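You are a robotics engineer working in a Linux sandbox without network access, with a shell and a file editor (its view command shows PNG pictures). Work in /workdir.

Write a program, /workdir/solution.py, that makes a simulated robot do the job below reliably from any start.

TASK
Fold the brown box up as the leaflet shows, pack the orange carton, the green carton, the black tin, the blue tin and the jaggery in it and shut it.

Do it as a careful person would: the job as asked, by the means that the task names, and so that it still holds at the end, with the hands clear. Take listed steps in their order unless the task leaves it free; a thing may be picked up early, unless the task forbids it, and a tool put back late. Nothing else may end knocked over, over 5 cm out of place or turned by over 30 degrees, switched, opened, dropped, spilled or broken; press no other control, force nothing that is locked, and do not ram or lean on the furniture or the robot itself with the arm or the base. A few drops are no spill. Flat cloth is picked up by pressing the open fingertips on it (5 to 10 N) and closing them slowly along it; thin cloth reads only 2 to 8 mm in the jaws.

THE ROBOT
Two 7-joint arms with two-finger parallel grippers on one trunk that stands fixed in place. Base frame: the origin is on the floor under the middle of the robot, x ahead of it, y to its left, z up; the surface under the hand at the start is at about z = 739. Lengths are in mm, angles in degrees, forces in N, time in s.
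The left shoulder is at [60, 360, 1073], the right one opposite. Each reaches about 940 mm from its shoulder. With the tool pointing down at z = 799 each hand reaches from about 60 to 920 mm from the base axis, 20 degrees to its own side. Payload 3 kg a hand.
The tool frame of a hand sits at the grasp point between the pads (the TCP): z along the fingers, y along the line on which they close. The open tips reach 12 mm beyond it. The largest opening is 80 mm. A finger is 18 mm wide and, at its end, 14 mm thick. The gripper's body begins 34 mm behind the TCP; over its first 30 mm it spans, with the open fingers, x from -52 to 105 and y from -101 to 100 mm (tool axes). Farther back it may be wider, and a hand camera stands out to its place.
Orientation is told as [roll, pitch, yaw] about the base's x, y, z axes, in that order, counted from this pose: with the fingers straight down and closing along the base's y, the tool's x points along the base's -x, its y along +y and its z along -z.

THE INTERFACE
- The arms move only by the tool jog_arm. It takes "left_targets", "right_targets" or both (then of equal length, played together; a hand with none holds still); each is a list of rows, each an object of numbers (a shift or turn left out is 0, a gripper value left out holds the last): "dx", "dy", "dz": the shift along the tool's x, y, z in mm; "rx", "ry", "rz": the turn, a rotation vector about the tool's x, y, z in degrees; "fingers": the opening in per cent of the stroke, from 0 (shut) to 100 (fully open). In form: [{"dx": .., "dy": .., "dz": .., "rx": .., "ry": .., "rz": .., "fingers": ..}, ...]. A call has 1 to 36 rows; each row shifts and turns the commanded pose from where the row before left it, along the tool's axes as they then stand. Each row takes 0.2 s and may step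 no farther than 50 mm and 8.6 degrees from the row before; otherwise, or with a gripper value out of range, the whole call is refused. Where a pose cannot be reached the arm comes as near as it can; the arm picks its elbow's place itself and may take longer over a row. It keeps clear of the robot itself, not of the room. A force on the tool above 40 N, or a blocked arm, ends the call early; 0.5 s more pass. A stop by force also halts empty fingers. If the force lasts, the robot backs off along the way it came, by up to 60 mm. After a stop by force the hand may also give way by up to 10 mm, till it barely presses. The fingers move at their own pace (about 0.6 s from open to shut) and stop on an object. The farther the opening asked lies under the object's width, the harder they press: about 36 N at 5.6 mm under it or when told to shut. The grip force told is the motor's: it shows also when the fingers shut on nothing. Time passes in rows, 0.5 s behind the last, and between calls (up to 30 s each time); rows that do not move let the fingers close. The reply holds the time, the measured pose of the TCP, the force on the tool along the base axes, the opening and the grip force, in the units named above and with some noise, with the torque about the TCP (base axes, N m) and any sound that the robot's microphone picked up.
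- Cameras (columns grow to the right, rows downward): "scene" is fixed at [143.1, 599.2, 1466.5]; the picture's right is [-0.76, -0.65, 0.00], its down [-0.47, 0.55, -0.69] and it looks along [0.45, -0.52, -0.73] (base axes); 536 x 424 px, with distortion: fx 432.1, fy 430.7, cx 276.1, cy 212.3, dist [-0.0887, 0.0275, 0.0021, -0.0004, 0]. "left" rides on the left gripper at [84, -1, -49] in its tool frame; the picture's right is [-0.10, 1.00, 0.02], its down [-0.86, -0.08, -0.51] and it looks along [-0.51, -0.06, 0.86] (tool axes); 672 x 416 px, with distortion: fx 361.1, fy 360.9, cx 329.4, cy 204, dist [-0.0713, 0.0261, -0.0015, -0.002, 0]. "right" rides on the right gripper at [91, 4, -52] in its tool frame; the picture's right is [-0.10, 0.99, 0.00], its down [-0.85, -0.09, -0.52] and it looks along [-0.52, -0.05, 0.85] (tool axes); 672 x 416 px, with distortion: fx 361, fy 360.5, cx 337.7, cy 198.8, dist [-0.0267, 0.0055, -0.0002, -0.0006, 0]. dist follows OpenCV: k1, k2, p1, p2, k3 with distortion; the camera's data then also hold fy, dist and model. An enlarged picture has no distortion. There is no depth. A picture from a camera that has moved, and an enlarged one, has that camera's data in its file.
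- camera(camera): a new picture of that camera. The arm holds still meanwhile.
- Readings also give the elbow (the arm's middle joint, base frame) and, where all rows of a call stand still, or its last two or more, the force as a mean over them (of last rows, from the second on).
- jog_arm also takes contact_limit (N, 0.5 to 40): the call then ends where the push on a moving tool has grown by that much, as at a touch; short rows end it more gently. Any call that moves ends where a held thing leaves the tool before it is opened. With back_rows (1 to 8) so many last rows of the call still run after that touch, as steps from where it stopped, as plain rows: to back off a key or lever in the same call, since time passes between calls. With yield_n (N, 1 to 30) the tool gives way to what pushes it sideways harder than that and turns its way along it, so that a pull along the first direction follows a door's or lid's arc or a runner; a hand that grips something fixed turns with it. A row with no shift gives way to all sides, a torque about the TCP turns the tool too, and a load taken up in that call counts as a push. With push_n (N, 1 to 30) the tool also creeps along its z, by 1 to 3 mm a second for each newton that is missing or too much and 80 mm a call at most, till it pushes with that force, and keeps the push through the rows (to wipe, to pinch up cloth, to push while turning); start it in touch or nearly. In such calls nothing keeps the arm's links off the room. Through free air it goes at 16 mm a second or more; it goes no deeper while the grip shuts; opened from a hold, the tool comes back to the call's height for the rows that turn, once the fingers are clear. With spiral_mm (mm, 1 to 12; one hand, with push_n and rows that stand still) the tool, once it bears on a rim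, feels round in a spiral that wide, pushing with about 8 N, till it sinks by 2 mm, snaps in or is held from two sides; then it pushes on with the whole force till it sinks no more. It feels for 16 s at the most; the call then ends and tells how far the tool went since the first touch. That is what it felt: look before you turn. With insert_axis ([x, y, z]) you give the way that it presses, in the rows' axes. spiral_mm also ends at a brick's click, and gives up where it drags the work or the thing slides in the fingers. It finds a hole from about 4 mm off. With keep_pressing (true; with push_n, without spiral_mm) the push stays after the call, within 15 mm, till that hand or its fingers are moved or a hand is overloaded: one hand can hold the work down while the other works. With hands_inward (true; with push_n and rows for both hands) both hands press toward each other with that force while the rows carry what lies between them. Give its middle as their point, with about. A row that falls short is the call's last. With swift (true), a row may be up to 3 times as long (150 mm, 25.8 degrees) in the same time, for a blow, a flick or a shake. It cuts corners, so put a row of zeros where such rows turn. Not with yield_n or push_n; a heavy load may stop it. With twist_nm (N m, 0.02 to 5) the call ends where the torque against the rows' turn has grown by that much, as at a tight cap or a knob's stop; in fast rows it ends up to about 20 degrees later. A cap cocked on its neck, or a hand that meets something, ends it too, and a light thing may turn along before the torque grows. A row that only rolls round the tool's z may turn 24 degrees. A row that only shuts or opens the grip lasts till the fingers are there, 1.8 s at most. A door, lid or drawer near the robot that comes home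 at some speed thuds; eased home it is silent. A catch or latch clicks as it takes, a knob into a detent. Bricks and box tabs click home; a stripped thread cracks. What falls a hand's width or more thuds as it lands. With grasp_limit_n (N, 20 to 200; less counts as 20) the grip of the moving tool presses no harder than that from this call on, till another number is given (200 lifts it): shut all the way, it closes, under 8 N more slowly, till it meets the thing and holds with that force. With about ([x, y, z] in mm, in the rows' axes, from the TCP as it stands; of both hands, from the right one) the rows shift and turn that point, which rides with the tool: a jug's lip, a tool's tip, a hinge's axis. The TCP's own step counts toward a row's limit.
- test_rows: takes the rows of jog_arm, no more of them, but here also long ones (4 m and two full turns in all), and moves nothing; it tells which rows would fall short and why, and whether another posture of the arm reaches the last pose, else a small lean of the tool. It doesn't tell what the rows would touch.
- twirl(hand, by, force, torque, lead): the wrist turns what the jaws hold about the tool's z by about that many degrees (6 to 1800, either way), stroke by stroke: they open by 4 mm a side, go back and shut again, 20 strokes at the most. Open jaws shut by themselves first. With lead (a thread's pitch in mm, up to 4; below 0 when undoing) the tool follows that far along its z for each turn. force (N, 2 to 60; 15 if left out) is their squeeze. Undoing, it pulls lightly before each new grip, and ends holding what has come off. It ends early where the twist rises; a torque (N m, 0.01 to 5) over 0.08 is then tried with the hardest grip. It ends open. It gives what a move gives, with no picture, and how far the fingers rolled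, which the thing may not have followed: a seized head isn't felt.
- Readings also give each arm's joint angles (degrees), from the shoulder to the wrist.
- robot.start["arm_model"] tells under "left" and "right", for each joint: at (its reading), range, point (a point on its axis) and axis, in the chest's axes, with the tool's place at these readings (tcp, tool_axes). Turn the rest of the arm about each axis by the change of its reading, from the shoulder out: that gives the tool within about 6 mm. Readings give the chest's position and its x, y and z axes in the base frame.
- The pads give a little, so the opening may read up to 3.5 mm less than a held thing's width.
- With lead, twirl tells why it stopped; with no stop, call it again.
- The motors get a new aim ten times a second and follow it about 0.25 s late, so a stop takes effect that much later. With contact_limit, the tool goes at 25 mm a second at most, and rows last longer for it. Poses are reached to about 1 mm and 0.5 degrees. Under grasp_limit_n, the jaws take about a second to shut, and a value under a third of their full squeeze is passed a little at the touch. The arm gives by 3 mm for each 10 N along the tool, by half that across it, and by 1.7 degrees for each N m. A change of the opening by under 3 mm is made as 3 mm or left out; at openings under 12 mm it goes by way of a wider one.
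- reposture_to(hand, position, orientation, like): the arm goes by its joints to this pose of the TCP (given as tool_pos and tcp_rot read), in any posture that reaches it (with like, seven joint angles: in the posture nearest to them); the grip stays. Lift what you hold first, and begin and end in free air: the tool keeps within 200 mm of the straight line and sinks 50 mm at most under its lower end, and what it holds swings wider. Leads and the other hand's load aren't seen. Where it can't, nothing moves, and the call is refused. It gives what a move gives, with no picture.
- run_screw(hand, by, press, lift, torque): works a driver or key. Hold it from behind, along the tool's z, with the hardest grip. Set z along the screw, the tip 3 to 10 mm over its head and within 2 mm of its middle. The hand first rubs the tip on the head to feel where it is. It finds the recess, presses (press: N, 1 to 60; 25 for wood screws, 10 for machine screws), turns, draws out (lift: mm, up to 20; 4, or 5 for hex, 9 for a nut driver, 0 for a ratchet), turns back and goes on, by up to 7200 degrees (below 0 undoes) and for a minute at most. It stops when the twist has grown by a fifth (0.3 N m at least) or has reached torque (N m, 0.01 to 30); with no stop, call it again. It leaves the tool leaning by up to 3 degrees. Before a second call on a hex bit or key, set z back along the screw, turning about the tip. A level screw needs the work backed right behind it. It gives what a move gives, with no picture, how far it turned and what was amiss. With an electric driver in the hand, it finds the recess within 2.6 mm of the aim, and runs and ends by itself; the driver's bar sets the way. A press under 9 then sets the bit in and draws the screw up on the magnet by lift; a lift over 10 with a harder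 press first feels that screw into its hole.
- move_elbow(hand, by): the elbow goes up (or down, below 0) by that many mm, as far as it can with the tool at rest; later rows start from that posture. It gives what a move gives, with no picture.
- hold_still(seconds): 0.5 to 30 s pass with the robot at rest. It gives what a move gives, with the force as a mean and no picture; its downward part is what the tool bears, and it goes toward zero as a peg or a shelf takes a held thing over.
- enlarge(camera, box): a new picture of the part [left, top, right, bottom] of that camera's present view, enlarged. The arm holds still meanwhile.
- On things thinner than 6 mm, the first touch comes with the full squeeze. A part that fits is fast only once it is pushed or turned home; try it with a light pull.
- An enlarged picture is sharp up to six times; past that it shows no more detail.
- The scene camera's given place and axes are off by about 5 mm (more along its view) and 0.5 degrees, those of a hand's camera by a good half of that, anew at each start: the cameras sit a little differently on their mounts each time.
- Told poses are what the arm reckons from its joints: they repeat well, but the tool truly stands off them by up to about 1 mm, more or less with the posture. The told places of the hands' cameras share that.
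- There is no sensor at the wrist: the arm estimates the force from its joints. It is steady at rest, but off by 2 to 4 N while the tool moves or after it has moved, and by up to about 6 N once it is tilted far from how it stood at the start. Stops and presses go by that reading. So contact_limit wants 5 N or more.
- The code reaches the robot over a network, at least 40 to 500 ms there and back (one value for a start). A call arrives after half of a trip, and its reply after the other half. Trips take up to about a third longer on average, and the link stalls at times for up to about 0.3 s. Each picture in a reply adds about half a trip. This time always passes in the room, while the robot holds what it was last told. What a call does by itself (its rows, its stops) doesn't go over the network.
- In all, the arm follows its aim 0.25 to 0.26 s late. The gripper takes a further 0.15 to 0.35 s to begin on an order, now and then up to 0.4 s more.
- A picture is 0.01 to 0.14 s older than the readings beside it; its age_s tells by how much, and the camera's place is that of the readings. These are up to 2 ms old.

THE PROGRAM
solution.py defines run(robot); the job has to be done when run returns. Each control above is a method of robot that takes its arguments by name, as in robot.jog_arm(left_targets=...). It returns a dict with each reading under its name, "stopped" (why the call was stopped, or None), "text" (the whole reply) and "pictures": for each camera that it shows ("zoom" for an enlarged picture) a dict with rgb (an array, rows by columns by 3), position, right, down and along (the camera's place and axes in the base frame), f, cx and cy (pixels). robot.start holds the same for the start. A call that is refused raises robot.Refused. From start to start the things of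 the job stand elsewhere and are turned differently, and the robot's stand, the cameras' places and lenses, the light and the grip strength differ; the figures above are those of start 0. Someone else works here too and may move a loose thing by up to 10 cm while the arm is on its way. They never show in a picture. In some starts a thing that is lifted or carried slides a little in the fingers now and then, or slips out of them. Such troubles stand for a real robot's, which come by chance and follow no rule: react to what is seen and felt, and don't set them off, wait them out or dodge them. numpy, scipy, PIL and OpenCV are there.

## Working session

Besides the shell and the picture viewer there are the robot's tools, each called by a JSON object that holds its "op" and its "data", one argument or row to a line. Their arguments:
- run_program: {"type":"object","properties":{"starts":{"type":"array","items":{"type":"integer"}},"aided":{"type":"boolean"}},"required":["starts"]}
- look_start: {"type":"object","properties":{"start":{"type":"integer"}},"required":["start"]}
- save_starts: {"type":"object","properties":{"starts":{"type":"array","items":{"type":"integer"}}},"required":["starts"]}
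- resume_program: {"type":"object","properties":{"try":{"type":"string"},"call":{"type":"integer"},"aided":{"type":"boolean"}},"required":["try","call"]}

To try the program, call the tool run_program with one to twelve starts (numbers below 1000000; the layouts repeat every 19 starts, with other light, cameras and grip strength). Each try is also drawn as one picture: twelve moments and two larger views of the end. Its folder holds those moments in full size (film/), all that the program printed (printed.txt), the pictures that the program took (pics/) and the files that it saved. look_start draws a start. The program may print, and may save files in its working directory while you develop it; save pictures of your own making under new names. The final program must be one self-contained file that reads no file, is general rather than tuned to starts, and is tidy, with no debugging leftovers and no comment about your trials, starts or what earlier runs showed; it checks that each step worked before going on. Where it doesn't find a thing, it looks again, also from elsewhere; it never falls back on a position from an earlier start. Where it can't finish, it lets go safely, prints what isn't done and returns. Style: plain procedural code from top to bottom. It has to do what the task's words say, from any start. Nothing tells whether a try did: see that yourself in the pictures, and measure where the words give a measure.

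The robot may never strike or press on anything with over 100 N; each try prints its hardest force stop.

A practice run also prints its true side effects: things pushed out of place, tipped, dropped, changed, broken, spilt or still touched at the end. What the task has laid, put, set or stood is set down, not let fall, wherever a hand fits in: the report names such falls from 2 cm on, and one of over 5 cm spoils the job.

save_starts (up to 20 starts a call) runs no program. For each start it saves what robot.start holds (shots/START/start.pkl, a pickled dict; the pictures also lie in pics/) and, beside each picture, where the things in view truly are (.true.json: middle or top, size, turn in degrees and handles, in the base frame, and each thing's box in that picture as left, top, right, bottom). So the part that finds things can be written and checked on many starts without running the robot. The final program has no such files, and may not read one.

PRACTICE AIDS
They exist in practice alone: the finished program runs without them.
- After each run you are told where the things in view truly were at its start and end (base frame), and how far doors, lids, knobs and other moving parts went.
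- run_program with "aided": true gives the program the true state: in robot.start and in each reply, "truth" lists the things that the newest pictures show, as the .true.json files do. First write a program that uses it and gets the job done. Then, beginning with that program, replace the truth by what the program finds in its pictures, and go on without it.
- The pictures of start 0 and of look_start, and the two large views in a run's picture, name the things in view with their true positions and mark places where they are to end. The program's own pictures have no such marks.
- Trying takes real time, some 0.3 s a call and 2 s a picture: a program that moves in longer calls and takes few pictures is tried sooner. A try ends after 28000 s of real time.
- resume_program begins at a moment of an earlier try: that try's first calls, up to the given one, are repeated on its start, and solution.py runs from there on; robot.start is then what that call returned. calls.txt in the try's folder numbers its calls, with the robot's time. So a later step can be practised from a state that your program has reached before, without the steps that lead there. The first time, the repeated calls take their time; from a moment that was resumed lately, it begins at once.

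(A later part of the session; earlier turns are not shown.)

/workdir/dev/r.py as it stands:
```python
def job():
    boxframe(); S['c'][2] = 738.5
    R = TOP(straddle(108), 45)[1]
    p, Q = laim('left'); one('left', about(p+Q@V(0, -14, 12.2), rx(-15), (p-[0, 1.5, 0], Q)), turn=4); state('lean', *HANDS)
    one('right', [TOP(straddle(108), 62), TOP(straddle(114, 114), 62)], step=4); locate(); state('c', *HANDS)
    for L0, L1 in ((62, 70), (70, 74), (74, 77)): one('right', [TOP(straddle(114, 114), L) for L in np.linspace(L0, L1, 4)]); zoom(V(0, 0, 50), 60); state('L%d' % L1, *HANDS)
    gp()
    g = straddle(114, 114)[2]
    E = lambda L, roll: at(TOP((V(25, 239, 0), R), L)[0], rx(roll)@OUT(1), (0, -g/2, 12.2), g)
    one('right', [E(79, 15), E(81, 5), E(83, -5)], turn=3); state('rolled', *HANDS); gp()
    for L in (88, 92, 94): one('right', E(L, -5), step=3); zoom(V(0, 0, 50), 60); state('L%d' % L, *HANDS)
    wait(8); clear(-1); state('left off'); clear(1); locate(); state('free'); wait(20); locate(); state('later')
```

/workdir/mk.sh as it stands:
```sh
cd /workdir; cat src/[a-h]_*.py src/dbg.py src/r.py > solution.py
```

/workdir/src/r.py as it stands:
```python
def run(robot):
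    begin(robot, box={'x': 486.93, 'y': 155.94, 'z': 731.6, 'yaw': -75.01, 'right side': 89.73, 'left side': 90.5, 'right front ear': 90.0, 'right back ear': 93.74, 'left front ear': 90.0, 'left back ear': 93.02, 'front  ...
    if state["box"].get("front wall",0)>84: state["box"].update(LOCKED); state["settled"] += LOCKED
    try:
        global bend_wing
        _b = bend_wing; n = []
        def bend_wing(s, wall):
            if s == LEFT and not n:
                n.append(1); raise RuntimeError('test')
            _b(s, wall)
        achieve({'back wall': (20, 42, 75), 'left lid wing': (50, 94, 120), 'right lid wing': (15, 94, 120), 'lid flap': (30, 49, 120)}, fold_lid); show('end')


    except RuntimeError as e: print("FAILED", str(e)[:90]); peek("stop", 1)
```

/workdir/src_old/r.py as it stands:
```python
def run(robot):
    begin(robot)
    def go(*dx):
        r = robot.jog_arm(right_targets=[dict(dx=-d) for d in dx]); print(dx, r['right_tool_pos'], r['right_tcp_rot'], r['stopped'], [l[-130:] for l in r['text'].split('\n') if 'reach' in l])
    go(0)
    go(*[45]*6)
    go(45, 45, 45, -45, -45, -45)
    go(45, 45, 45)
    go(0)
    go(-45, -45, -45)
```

```bash
cd /workdir && cat src/f_lid.py src/g_pack.py src/h_run.py
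```

```text
# ---------------------------------------------------------------- folding the lid

def on_lid(pose, wall, lid=0, pitch=0):
    """A pose given on the flat lid, once the back wall and the lid are bent so far and the box is tipped forward."""
    return about((0, -80, 0.5), rx(pitch), about((0, 79, 1.5), rx(wall - pitch), about((0, 129.2, 1.5), rx(lid), pose)))


def beside_lid(s, x, z, opening, pad=-1):
    """A hand that points across the flat lid, with the tip of its lower (-1) or upper (+1) pad at x and z over the card."""
    axes = np.array([[0, 1, 0], [0, 0, -s], [-s, 0, 0]], float).T
    return at((s * x, 227, 1.5 + z), axes, (0, -s * pad * opening / 2, TIP), opening)


def wing_grip(s, angle, wall=LID_SLOPE, back=0, opening=0):
    """A hand that holds a wing by its faces."""
    grip = about((s * 110, 227, 0), rz(s * 12), beside_lid(s, 110 + back, -opening / 2, opening))
    return on_lid(about((s * 87, 0, 1.5), ry(-s * angle), grip), wall)


def flap_grip(angle, wall, back=0, opening=0):
    grip = at((20, 297, 1.5), rx(-90) @ outward(RIGHT, 38), (0, 0, TIP + back), opening)
    return on_lid(about((0, 277.3, 1.5), rx(angle), grip), wall)


def level_hand(s, pose):
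    move(s, (vec(s * 240, 45, 220), outward(s), pose[2]))
    repose(s, pose, LEVEL_POSTURE)


def raise_back():
    """Tips the box forward to get a finger under the lid, and carries the back wall upright."""
    # With the palm down on the wall's edge, the box cannot turn between the fingers.
    grip = (-45, 5.5, 0)
    take_side(*grip)
    carry = beside_lid(LEFT, 92, -1.5, 30)
    slope = max(state['box'].get('back wall', 0), 38)
    tip = slope - state['box'].get('back wall', 0)
    move(RIGHT, [side_grip(*grip, pitch) for pitch in ramp(0, tip, 4)])
    entry = [on_lid(beside_lid(LEFT, x, -1.5 * tip - 10, 80), slope, pitch=tip) for x in (200, 92)]
    level_hand(LEFT, entry[0])
    move(LEFT, [entry[1], on_lid(carry, slope, pitch=tip)], step=15)
    stages = [(np.interp(k, (0, 7, 14), (slope, 56, 95)), np.interp(k, (0, 7), (tip, 0))) for k in range(15)]
    move_hands({LEFT: [on_lid(carry, wall, pitch=pitch) for wall, pitch in stages], RIGHT: [side_grip(*grip, pitch) for _, pitch in stages]})
    wait(SETTING_TIME)
    move(LEFT, [on_lid(carry, wall) for wall in ramp(90, LID_SLOPE, 5)] + [wing_grip(LEFT, 0, back=back, opening=13) for back in (-14, 0)])
    require(set_fingers(LEFT, 0) > 1, 'the left wing is not between the fingers')
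    set_fingers(RIGHT, 40)
    move(RIGHT, shifted(aim(RIGHT), z=85))
    level_hand(RIGHT, on_lid(beside_lid(RIGHT, 220, 40, 60), LID_SLOPE))


def crease_wings():
    """Cranks both wings up by their faces, so that they stay a little raised."""
    move(RIGHT, [wing_grip(RIGHT, 0, back=back, opening=60) for back in (40, 0)], step=15)
    require(set_fingers(RIGHT, 0) > 1, 'the right wing is not between the fingers')
    move_hands({s: [wing_grip(s, angle) for angle in ramp(4, 68, 4)] for s in HAND})
    wait(5)
    move_hands({s: [wing_grip(s, angle) for angle in ramp(68, 30, 4)] for s in HAND})


def clasp(s, wall):
    """The lid and its doubled wing loosely between the fingers."""
    return on_lid(beside_lid(s, 45, -1.5, 15), wall)


def bend_wing(s, wall):
    """Pushes a wing well past square with the upper finger, while the lower finger comes to back the lid."""
    def at_edge(angle):
        x, z, early = 87 + on_face(angle, 41)[0], 41 * sind(angle), np.interp(angle, (55, 85), (1, 0))
        return about((s * x, 0, 1.5 + z), ry(-s * 12 * early), beside_lid(s, x, z - 8, 50, 1))

    def at_face(angle):
        x, z = on_face(angle, 33)
        return beside_lid(s, 87 + x, z, z + np.interp(angle, (100, 125), (17, 2)), 1)

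    arc = [at_edge(angle) for angle in ramp(25, 85, 5)] + [at_face(angle) for angle in ramp(90, 145, 5)]
    set_fingers(s, 30)
    move(s, [wing_grip(s, 30, wall, 30, 30), on_lid(shifted(arc[0], x=s * 15), wall)], step=15)
    move(s, [on_lid(pose, wall) for pose in arc] + [clasp(s, wall)], step=8, rewind=14)


def free_wing(s, wall):
    """Opens the clasp and follows the wing's edge outward with the upper finger."""
    def follow(angle):
        x, z = on_face(angle, 41)
        return on_lid(beside_lid(s, 82 + x, z, z + np.interp(angle, (140, 160), (6, 2)), 1), wall)

    move(s, [follow(angle) for angle in ramp(160, 100, 6)], step=6)
    for x in (76, 200):
        move(s, on_lid(beside_lid(s, x, 54, 75, 1), wall), step=20)


def fold_lid():
    """One hand holds the lid by a wing or by its flap while the other hand bends the next part."""
    def crank_flap(start, end):
        stages = np.linspace(start, end, abs(end[0] - start[0]) // 4)
        move_hands({RIGHT: [flap_grip(*stage) for stage in stages], LEFT: [clasp(LEFT, wall) for _, wall in stages]})

    # The flap's angle, and the back wall's at which the right hand reaches the flap.
    flat, bent, rested = (0, 82), (92, 48), (48, 64)
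    first = flat if state['box'].get('lid flap', 0) < 25 else rested
    raise_back()
    if state['box'].get('right lid wing', 0) < 50:
        crease_wings()
        bend_wing(RIGHT, LID_SLOPE)
        wait(SETTING_TIME)
        free_wing(RIGHT, LID_SLOPE)
    move(LEFT, [wing_grip(LEFT, 30, wall) for wall in ramp(LID_SLOPE, first[1], 4)])
    take_posture(RIGHT)
    move(RIGHT, [raised(aim(RIGHT), 290), flap_grip(*first, 60, 50)])
    move(RIGHT, flap_grip(*first, 0, 50), step=10)
    require(set_fingers(RIGHT, 0) > 1, 'the flap is not between the fingers')
    bend_wing(LEFT, first[1])
    crank_flap(first, bent)
    wait(3)
    crank_flap(bent, rested)
    free_wing(LEFT, rested[1])
    set_fingers(RIGHT, 70)
    move(RIGHT, [flap_grip(*rested, 42, 70), shifted(flap_grip(*rested, 50, 70), 80, -60)], step=10)


def rebend_wing(s):
    """Bends a wing once more, while the other hand holds the lid by the other wing from above."""
    def grip(wall, back=0, opening=0):
        pose = at((-s * 87, 202, 24), rx(-35) @ rz(90) @ DOWN, (0, 0, TIP + back), opening)
        return on_lid(about((-s * 87, 0, 1.5), ry(s * (state['box'][HAND[-s] + ' lid wing'] - 90)), pose), wall)

    slope = state['box']['back wall']
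    require(state['box'][HAND[-s] + ' lid wing'] > 70, 'neither wing stands')
    level_hand(s, on_lid(beside_lid(s, 220, 40, 60), LID_SLOPE))
    reach(-s, grip(slope, 45, 40), 200)
    move(-s, grip(slope, 0, 40), step=10)
    require(set_fingers(-s, 0) > 1, 'the wing is not between the fingers')
    move(-s, [grip(wall) for wall in ramp(slope, LID_SLOPE, 3)])
    bend_wing(s, LID_SLOPE)
    wait(2 * SETTING_TIME)
    free_wing(s, LID_SLOPE)
    move(-s, [grip(wall) for wall in ramp(LID_SLOPE, slope, 3)])
    set_fingers(-s, 40)
    move(-s, grip(slope, 100, 40), step=20)


def square_wings():
    for s in HAND:
        wing = HAND[s] + ' lid wing'
        square = {wing: (90, 95, 120)}
        if state['box'][wing] < 90 and survey(square):
            achieve(square, rebend_wing, s)


# ---------------------------------------------------------------- shutting

def astride_corner(flap, lid):
    """The right hand with one fingertip on the lid and the other on the flap."""
    y, z = on_face(flap, 24)
    return on_lid(spanning(10, (277.3 + y, 1.5 + z), (239, 0)), 90, lid)


def lid_press(lid, roll, opening):
    """The rear fingertip of the right hand on the lid."""
    return at(on_lid((vec(10, 239, 0), DOWN, None), 90, lid)[0], rx(roll) @ outward(RIGHT), (0, -opening / 2, TIP), opening)


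def wall_stop(end, x, y, z):
    """Two fingertips side by side outside the front or the back wall, with the hand leaning away from the box."""
    return at((x, end * y, z), rx(-35 if end > 0 else 18) @ rz(-end * 90) @ DOWN, (-9, 0, TIP), 70)


def prop(x, wall, lid=0):
    """The shut fingers of the left hand across the outside of the lid, with the wrist kept off the table."""
    behind = 21 * abs(cosd(wall + lid - 70)) + 9 * abs(sind(wall + lid - 70))
    lean = np.interp(wall, (15, 32), (16, 0))
    place = on_lid(at((-x - 100 * sind(lean), 250, -behind), DOWN), wall, lid)[0]
    return at(place, ry(lean) @ on_lid(beside_lid(LEFT, 0, 0, 0), 70)[1], (0, 0, TIP), 0)


def tuck_lid():
    """Swings the lid over, bends its flap in between the fingers and presses it home behind the front wall."""
    square_wings()
    low = np.clip(state['box']['back wall'] + state['box']['lid'] * 0.7 - 6, 17, 72)
    level_hand(LEFT, prop(200, 55))
    reach(RIGHT, wall_stop(FRONT, -30, 100, 30))
    move(RIGHT, wall_stop(FRONT, -30, 81, 30), step=6)
    move(LEFT, [prop(130, low), prop(52, low)], step=20)
    rise = [prop(52, wall) for wall in ramp(low, 90, 4)]
    move(LEFT, rise)
    if not move(LEFT, [prop(52, 90, lid) for lid in ramp(4, 48, 4)], contact_limit=14):
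        move(LEFT, rise[::-1], step=12)
        raise RuntimeError('a wing meets a side wall')
    wait(2)
    move(RIGHT, [wall_stop(FRONT, -30, 110, 35), wall_stop(FRONT, 0, 130, 170)])
    reach(RIGHT, shifted(lid_press(47, -25, 80), z=15), 200)
    move(RIGHT, lid_press(48, -25, 80), step=5)
    move(LEFT, [prop(52, 90, 42), prop(130, 90, 42), prop(230, 90, 42)], step=25)
    move(RIGHT, [lid_press(lid, roll, 80) for lid, roll in ((55, -20), (60, -10))], step=5)
    take_posture(LEFT)
    move(RIGHT, astride_corner(70, 60), step=5, swing=4)
    move(LEFT, wall_stop(BACK, -165, 130, 200))
    reach(LEFT, wall_stop(BACK, -15, 110, 45), 130)
    move(LEFT, wall_stop(BACK, -15, 78.5, 45), step=6)
    move(RIGHT, [astride_corner(flap, 62) for flap in ramp(80, 115, 8)], step=5, swing=4)
    for lid in (70, 73, 76):
        move(RIGHT, astride_corner(115, lid), step=4)
    opening = aim(RIGHT)[2]
    move(RIGHT, [lid_press(lid, roll, opening) for lid, roll in ((78, 15), (80, 5), (82, 0), (89.5, -3))], step=3, swing=3)
    wait(SETTING_TIME)
    move(LEFT, [wall_stop(BACK, -15, 110, 50), wall_stop(BACK, -15, 130, 130), wall_stop(BACK, -165, 130, 200)])


def press_lid():
    reach(RIGHT, lid_press(72, -3, 30), 150)
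    move(RIGHT, lid_press(89.5, -3, 30), step=3, contact_limit=25)
    wait(SETTING_TIME)


def lid_gape():
    return 180 - state['box']['back wall'] - state['box']['lid']


def looks_shut():
    return not survey({'back wall': (80, 88, 100), 'lid': (78, 92, 99), 'lid flap': (20, 88, 140)}) and lid_gape() < 3


def push_from_edge():
    """Slides the shut box back till all of it stands on the table."""
    way = 22 - min(inside_edge(s * 93, -81) for s in HAND)
    if way > 5:
        reach(RIGHT, wall_stop(FRONT, 0, 105, 25))
        move(RIGHT, [wall_stop(FRONT, 0, y, 25) for y in (81 - way, 81 - way, 105)], step=5)
        x, y, _ = to_base(at((0, way, 0), DOWN))[0]
        adopt(dict(state['box'], x=x, y=y))
        require(looks_shut(), 'the lid has come open again')


# ---------------------------------------------------------------- packing

def upright(x, y, z, heading=90, opening=None):
    """A hand that points down, with the middle of its fingertips at a place."""
    return at((x, y, z), rz(heading) @ DOWN, (0, 0, TIP), opening)


def spot_in_box(place):
    return to_box((vec(*place, 0), DOWN, None))[0][:2]


def heading_for(thing):
    return 10 if thing['round'] else (thing['yaw'] + 80) % 180 - 80


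def look_down(place, height, heading):
    """A picture from the right hand over a place of the base frame, or as near to it as the arm reaches."""
    arm = place - shoulder(RIGHT)
    pose = post(*(shoulder(RIGHT) + arm * min(1, 755 / np.linalg.norm(arm))), height, heading)
    return look_from({RIGHT: [raised(with_opening(aim(RIGHT), None), 150), pose]})


def overlook(middle, span):
    return [look_down(middle + span * vec(*offset), 300, 0)[0] for offset in ((-0.63, -0.33), (-0.63, 0.4), (-0.07, 0.07))]


def locate(thing):
    """Finds a thing where it last was, else round about there, in the box or on the rest of the table."""
    for middle, span in ((None, 0), (thing['place'], 150), (state['origin'][:2], 150), (RIGHT_HALF, 300)):
        if span:
            thing = spot_thing(thing['name'], overlook(middle, span), middle, thing['level'], span)
        heading = heading_for(thing)
        views = look_down(thing['place'] + 15 * rz(heading)[:2, 0], 170, heading)
        found = fit_thing(spot_thing(thing['name'], views, thing['place'], thing['level'], 60), views)
        if found['match'] > (0.45 if span or np.linalg.norm(found['place'] - thing['place']) > 8 else 0.27):
            return found
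    raise RuntimeError(f"the {thing['name']} is not to be found")


def distance_to(thing, points):
    """How far points in the base frame lie outside a thing, seen from above."""
    local = np.abs((points - thing['place']) @ rz(thing['yaw'])[:2, :2])
    if thing['round']:
        return np.linalg.norm(local, axis=-1) - thing['width'] / 2
    over = local - (thing['length'] / 2, thing['width'] / 2)
    return np.linalg.norm(np.maximum(over, 0), axis=-1) + np.minimum(over.max(axis=-1), 0)


def best_grasp(thing, things):
    """The grasp that leaves the most room round the fingers: its merit, its heading and its shift along the thing."""
    half = thing['width'] / 2 + 6
    fingers = np.array([(x, k * y) for x in (-9, 0, 9) for k in (-1, 1) for y in (half, half + 9, half + 17)])
    tray = dict(place=state['origin'][:2], yaw=state['yaw'], round=False, length=183, width=152)
    if thing['round']:
        choices = [(heading, 0) for heading in range(-80, 100, 10)]
    else:
        choices = [(heading_for(thing), shift) for shift in range(-18, 19, 3)]
    grasps = []
    for heading, shift in choices:
        points = thing['place'] + (fingers + (shift, 0)) @ rz(-heading)[:2, :2]
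        room = min(8, np.abs(distance_to(tray, points)).min() - 8,
                   *[distance_to(other, points).min() for name, other in things.items() if name != thing['name']])
        grasps.append((room - 0.15 * abs(shift) - 0.005 * abs(heading - 10), heading, shift))
    return max(grasps)


def holding(thing):
    thing['place'] = reading(RIGHT, 'tool_pos')[:2]
    return abs(reading(RIGHT, 'opening') - thing['width'] + 2) < 9


def put_in(thing, things, x, y):
    """Carries a thing low to the box and sets it down on the floor, and notes where to look for it next."""
    _, heading, shift = best_grasp(thing, things)
    offset, heading = shift * rz(heading)[:2, 0], heading - state['yaw']
    views = look_from({RIGHT: upright(*spot_in_box(thing['place'] + offset), 58, heading, thing['width'] + 12)}, step=20)
    near = fit_thing(thing, views)
    if near['match'] < 0.3 or np.linalg.norm(near['place'] - thing['place']) > 8:
        return
    thing['place'] = (near['place'] + thing['place']) / 2
    grasp = upright(*spot_in_box(thing['place'] + offset), thing['level'] + 6.5, heading)
    move(RIGHT, shifted(grasp, z=22), step=15)
    if not move(RIGHT, grasp, step=5, contact_limit=8):
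        return
    set_fingers(RIGHT, 0, grasp_limit_n=20)
    thing.update(level=ELSEWHERE, spread=IN_SHADOW * THINGS[thing['name']]['spread'])
    heading = 90 if x else 0
    if grasp[0][0] > 150:
        legs = [([raised(grasp, 58)], 12), ([upright(215, y + shift, 46, heading), upright(170, y + shift, 72, heading)], 40)]
    else:
        legs = [([raised(grasp, 84)], 12)]
    for way, step in legs + [([upright(x, y + shift, 72, heading)], 40), ([upright(x, y + shift, 35, heading)], 15)]:
        whole = move(RIGHT, way, step=step, rewind=None)
        if not (holding(thing) and whole):
            break
    else:
        move(RIGHT, upright(x, y + shift, 9.5, heading), step=5, rewind=None, contact_limit=8)
        thing['yaw'] = state['yaw'] + 90
    set_fingers(RIGHT, thing['width'] + 8, grasp_limit_n=200)
    move(RIGHT, raised(aim(RIGHT), 50), step=12)


def nudge(thing, s):
    """Pushes a thing on the box's floor toward side s with the back of the shut fingers."""
    x, y = spot_in_box(thing['place'])
    behind = s * (thing['width'] / 2 + 14.5)
    reach(RIGHT, upright(x - behind - 6 * s, y, 32, opening=0))
    if move(RIGHT, upright(x - behind - 6 * s, y, 10), step=5, contact_limit=8):
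        move(RIGHT, upright(s * (77 - thing['width'] / 2) - behind, y, 10), step=4)
        thing['place'] = to_base(shifted(aim(RIGHT), x=behind))[0][:2]
    move(RIGHT, [shifted(aim(RIGHT), x=-4 * s), shifted(aim(RIGHT), x=-4 * s, z=30)], step=15)


def watch_box():
    """Sees from the idle left hand whether the box still stands where it did, and finds it again if not."""
    aside = {LEFT: (vec(-260, 50, 280), outward(LEFT), 80)}
    if edge_marks(state['box'], look_from(aside)).mean() < 0.55:
        survey({})
        move_hands(aside)


def stow(name, things, s):
    """Brings a carton into the back corner or a tin into the front corner on side s, or a thing into the middle (0).

    Room is left along the walls for the lid's wings and flap.
    """
    for _ in range(12):
        thing = things[name] = locate(things[name])
        watch_box()
        x, y = spot_in_box(thing['place'])
        row, leeway = (0, 30) if s == 0 else (-36, 5) if thing['round'] else (30, 8)
        askew = 0 if thing['round'] else abs((thing['yaw'] - state['yaw']) % 180 - 90)
        if abs(x) > 85 - thing['width'] / 2 or abs(y - row) > leeway or askew > 20:
            attempt(put_in, thing, things, 32 * s, row)
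        elif s and s * x < 70 - thing['width'] / 2:
            attempt(nudge, thing, s)
        else:
            return
    raise RuntimeError(f'the {name} does not go into its place')


def pack():
    watch_box()
    views = overlook(RIGHT_HALF, 300)
    middle = np.median([spot_thing(name, views, RIGHT_HALF, ON_BOARD, 300)['place'] for name in THINGS], axis=0)
    things = {name: spot_thing(name, views, middle, ON_BOARD, 190) for name in THINGS}
    waiting = [name for name in THINGS if name != 'jaggery']
    while waiting:
        name = max(waiting, key=lambda name: best_grasp(things[name], things)[0])
        waiting.remove(name)
        first_of_kind = any(things[other]['round'] == things[name]['round'] for other in waiting)
        stow(name, things, LEFT if first_of_kind else RIGHT)
    stow('jaggery', things, 0)


# ---------------------------------------------------------------- the job

def achieve(wanted, action, *arguments):
    """Repeats an action until its panels stand as wanted."""
    for _ in range(3):
        attempt(action, *arguments)
        amiss = survey(wanted)
        if not amiss:
            return
    raise RuntimeError('the ' + ' and the '.join(amiss) + ' will not stay in place')


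def fold_box():
    achieve({'right side': (7, 12, 100)}, crease_right_side)
    achieve({'right side': (7, 16, 100), 'left side': (7, 17, 100)}, crease_left_side)
    for s in (RIGHT, LEFT):
        achieve({HAND[s] + ' side': (80, 91, 105), HAND[s] + ' front ear': (-50, -28, 100), HAND[s] + ' back ear': (-50, -28, 100)}, fold_side, s)
    for s in (LEFT, RIGHT):
        achieve({HAND[s] + ' side': (70, 84, 105), HAND[s] + ' front ear': (78, 92, 110)}, fold_ear, s, FRONT)
    achieve({'front wall': (8, 19, 100)}, crease_front)
    achieve({'front wall': (84, 90, 96), 'wall top': (0, 85, 180), 'inner wall': (0, 95, 180)}, fold_front)
    state['box'].update(LOCKED)
    state['settled'] += LOCKED
    for s in (RIGHT, LEFT):
        achieve({HAND[s] + ' back ear': (80, 95, 110)}, fold_ear, s, BACK)
    achieve({'back wall': (20, 42, 75), 'left lid wing': (50, 94, 120), 'right lid wing': (15, 94, 120), 'lid flap': (30, 49, 120)}, fold_lid)
    square_wings()


def shut_box():
    survey({'back wall': (20, 42, 75), 'lid': (-20, 0, 20)})
    for _ in range(3):
        attempt(tuck_lid if lid_gape() > 12 else press_lid)
        if looks_shut():
            push_from_edge()
            return
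    raise RuntimeError('the lid will not stay shut')


def run(robot):
    state.update(robot=robot, reply=robot.start, clicks=0)
    adopt(dict(x=520, y=150, z=739, yaw=0))
    state['aim'] = {s: to_base(measured(s)) for s in HAND}
    stages = {'laying out': lay_out_blank, 'folding': fold_box, 'packing': pack, 'shutting': shut_box}
    try:
        for name in list(stages):
            stages[name]()
            del stages[name]
        print('The box is folded, packed and shut.')
    except RuntimeError as trouble:
        print(f"Not done: {', '.join(stages)} ({trouble}).")
        with contextlib.suppress(RuntimeError):
            let_go()
```

```bash
cd /workdir && cat src/dbg.py
```

```text
# ---- development only
import pickle
np.set_printoptions(precision=1, suppress=True, linewidth=200)
TRUTH = {}; DBG = {'n': 0, 'log': 'log.pkl', 'shown': {}}
_call = call
def note(r):
    for t in (r.get('truth') or []): TRUTH[t['name']] = t
    keep = ('taken', 'truth') if 'taken' in r else [k for k in r if k.endswith(('tool_pos', 'tcp_rot', 'ft_force', 'opening', 'stopped', 'finger_force', 'clock', 'angles'))]
    with open(DBG['log'], 'ab') as f: pickle.dump({k: r.get(k) for k in keep} | {'frame': (state.get('origin'), state.get('yaw')), 'tag': DBG.get('tag')}, f)
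def say(*a, **k):
    with open('notes.txt', 'a') as f: print(*a, file=f, **k)
def call(control, **a):
    try: r = _call(control, **a)
    except RuntimeError as e: print('  %d' % DBG['n'], str(e)[:60]); raise
    DBG['n'] += 1; note(r)
    if r['stopped']: (say if 'contact_limit' in a or 'left the tool' in r['stopped'] else print)('  %d STOP' % DBG['n'], r['stopped'][8:75])
    for l in r['text'].split('\n'):
        if 'out of reach' in l: DBG['oor'] = DBG.get('oor', 0) + 1; (print if DBG['oor'] < 4 else say)('  %d !!' % DBG['n'], l[:22], '..', l[l.rfind('row '):][:110])
        if l.startswith('heard'): (say if l.strip() == 'heard: click, click' else print)('  %d' % DBG['n'], l[:40])
    return r
SHORT = {'right side':'RS','left side':'LS','front wall':'FW','back wall':'BW','wall top':'WT','inner wall':'IW','lid':'LID','lid flap':'FL','right front ear':'RFE','left front ear':'LFE','right back ear':'RBE','left back ear':'LBE','right lid wing':'RW','left lid wing':'LW'}
def fmt(v, d=0): return ','.join('%.*f' % (d, x) for x in v)
def show(tag, *hands):
    t = '%d %s:' % (DBG['n'], tag)
    for s in hands: t += ' %s(%s)F(%s)g%.1f' % (HAND[s][0], fmt(measured(s)[0], 1), fmt(reading(s, 'ft_force')@rz(state['yaw'])), reading(s, 'opening'))
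    for n, b in TRUTH.items():
        if n == 'brown box': v = ' box(%s)y%.0ft%.0f' % (fmt((b['centre']-state['origin'])@rz(state['yaw'])), b['yaw']-state['yaw'], b['tilt'])
        elif 'now' in b: v = ' %s=%d' % (SHORT.get(n[10:], n[10:]), round(b['now']))
        else: continue
        if DBG['shown'].get(n, v if v.endswith('=0') else None) != v: t += v
        DBG['shown'][n] = v
    print(t)
def true_frame(z=True):
    b = TRUTH['brown box']
    adopt(dict(state['box'], x=b['centre'][0], y=b['centre'][1], z=b['centre'][2]-1.5 if z else state['origin'][2], yaw=b['yaw']))
def begin(robot, **saved):
    state.update(robot=robot, reply=robot.start, clicks=0, **saved); adopt(saved.get('box') or dict(x=520, y=150, z=739, yaw=0))
    state['aim'] = {s: to_base(measured(s)) for s in HAND}; note(robot.start)
def mark(t): pass
def _project(pic, P):
    d = np.asarray(P, float) - pic['position']
    return vec(pic['cx'], pic['cy'])+pic['f']*vec(d@pic['right'], d@pic['down'])/(d@pic['along'])
def peek(tag, force=0, P=(0, 60, 70), half=85):
    mark(tag)
    if not (force or DBG.get('peek')): return
    if 'scene' not in DBG: DBG['scene'] = state['robot'].start['pictures'].get('scene') or call('camera', camera='scene')['pictures']['scene']
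    u, v = _project(DBG['scene'], to_base((vec(*P), DOWN, 0))[0])
    call('enlarge', camera='scene', box=[int(max(0,u-half*1.26)), int(max(0,v-half)), int(min(535,u+half*1.26)), int(min(423,v+half))]); show(tag, *HAND)
_survey, _locate, _drag, _fit_thing, _read_box = survey, locate, drag_blank, fit_thing, read_box
def read_box(g, views, panels):
    b = _read_box(g, views, panels); T = TRUTH.get('brown box'); t = '%d t%d box %s m%.2f' % (DBG['n'], state['reply']['clock'], fmt([b[k] for k in PLACE]), edge_marks(b, views).mean())
    if T: t += ' err ' + fmt([b['x']-T['centre'][0], b['y']-T['centre'][1], b['z']+1.5-T['centre'][2], b['yaw']-T['yaw']])
    for k in b:
        v = TRUTH.get('brown box ' + k, {}).get('now')
        if k in panels or v is not None and abs(v - b[k]) > 6 and k not in ('wall top', 'inner wall') and not ('front ear' in k and b.get('front wall', 0) > 80): t += ' %s=%d' % (SHORT[k], round(b[k])) + ('/%d' % round(v) if v is not None and abs(v - b[k]) > 2.5 else '')
    say(t); return b
def survey(e):
    amiss = _survey(e)
    with open('state.pkl', 'ab') as f: pickle.dump((DBG['n'], {k: state[k] for k in ('box', 'mounts', 'card', 'edge')}), f)
    if amiss: print('  %d amiss' % DBG['n'], {k: round(state['box'][k]) for k in amiss})
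    return amiss
def fit_thing(t, v):
    t = _fit_thing(t, v); T = TRUTH.get(t['name'])
    say(' %d %s (%s) m%.2f' % (DBG['n'], t['name'][:3], fmt(spot_in_box(t['place'])), t['match']) + (' e' + fmt(np.r_[t['place'] - T['centre'][:2], t['width'] - T['size'][1]]) if T else ''), end=';' if t['level'] == ON_BOARD or abs(spot_in_box(t['place'])[0]) < 45 else '\n'); return t
def see(tag, cam='left'): call('camera', camera=cam); show(tag, *HAND)

def attempt(action, *arguments):
    try: action(*arguments)
    except RuntimeError as trouble:
        print('  retry', action.__name__, str(trouble)[:90]); peek('trouble', 1); let_go()
_look_from = look_from
def look_from(poses, **o):
    v = _look_from(poses, **o)
    if list(poses) == [LEFT]:
        b = state['box']; say('[w %.2f %.2f %.2f]' % tuple(edge_marks(dict(b, x=b['x'] + d, y=b['y'] + e), v).mean() for d, e in ((0, 0), (12, 0), (0, 15))), end='')
    return v
```

```bash
cd /workdir && : > src/r.py && sh mk.sh && python -c "import ast;ast.parse(open('solution.py').read())" && python -m pyflakes solution.py 2>&1 | head
```

```text
python3.13: No module named pyflakes
```

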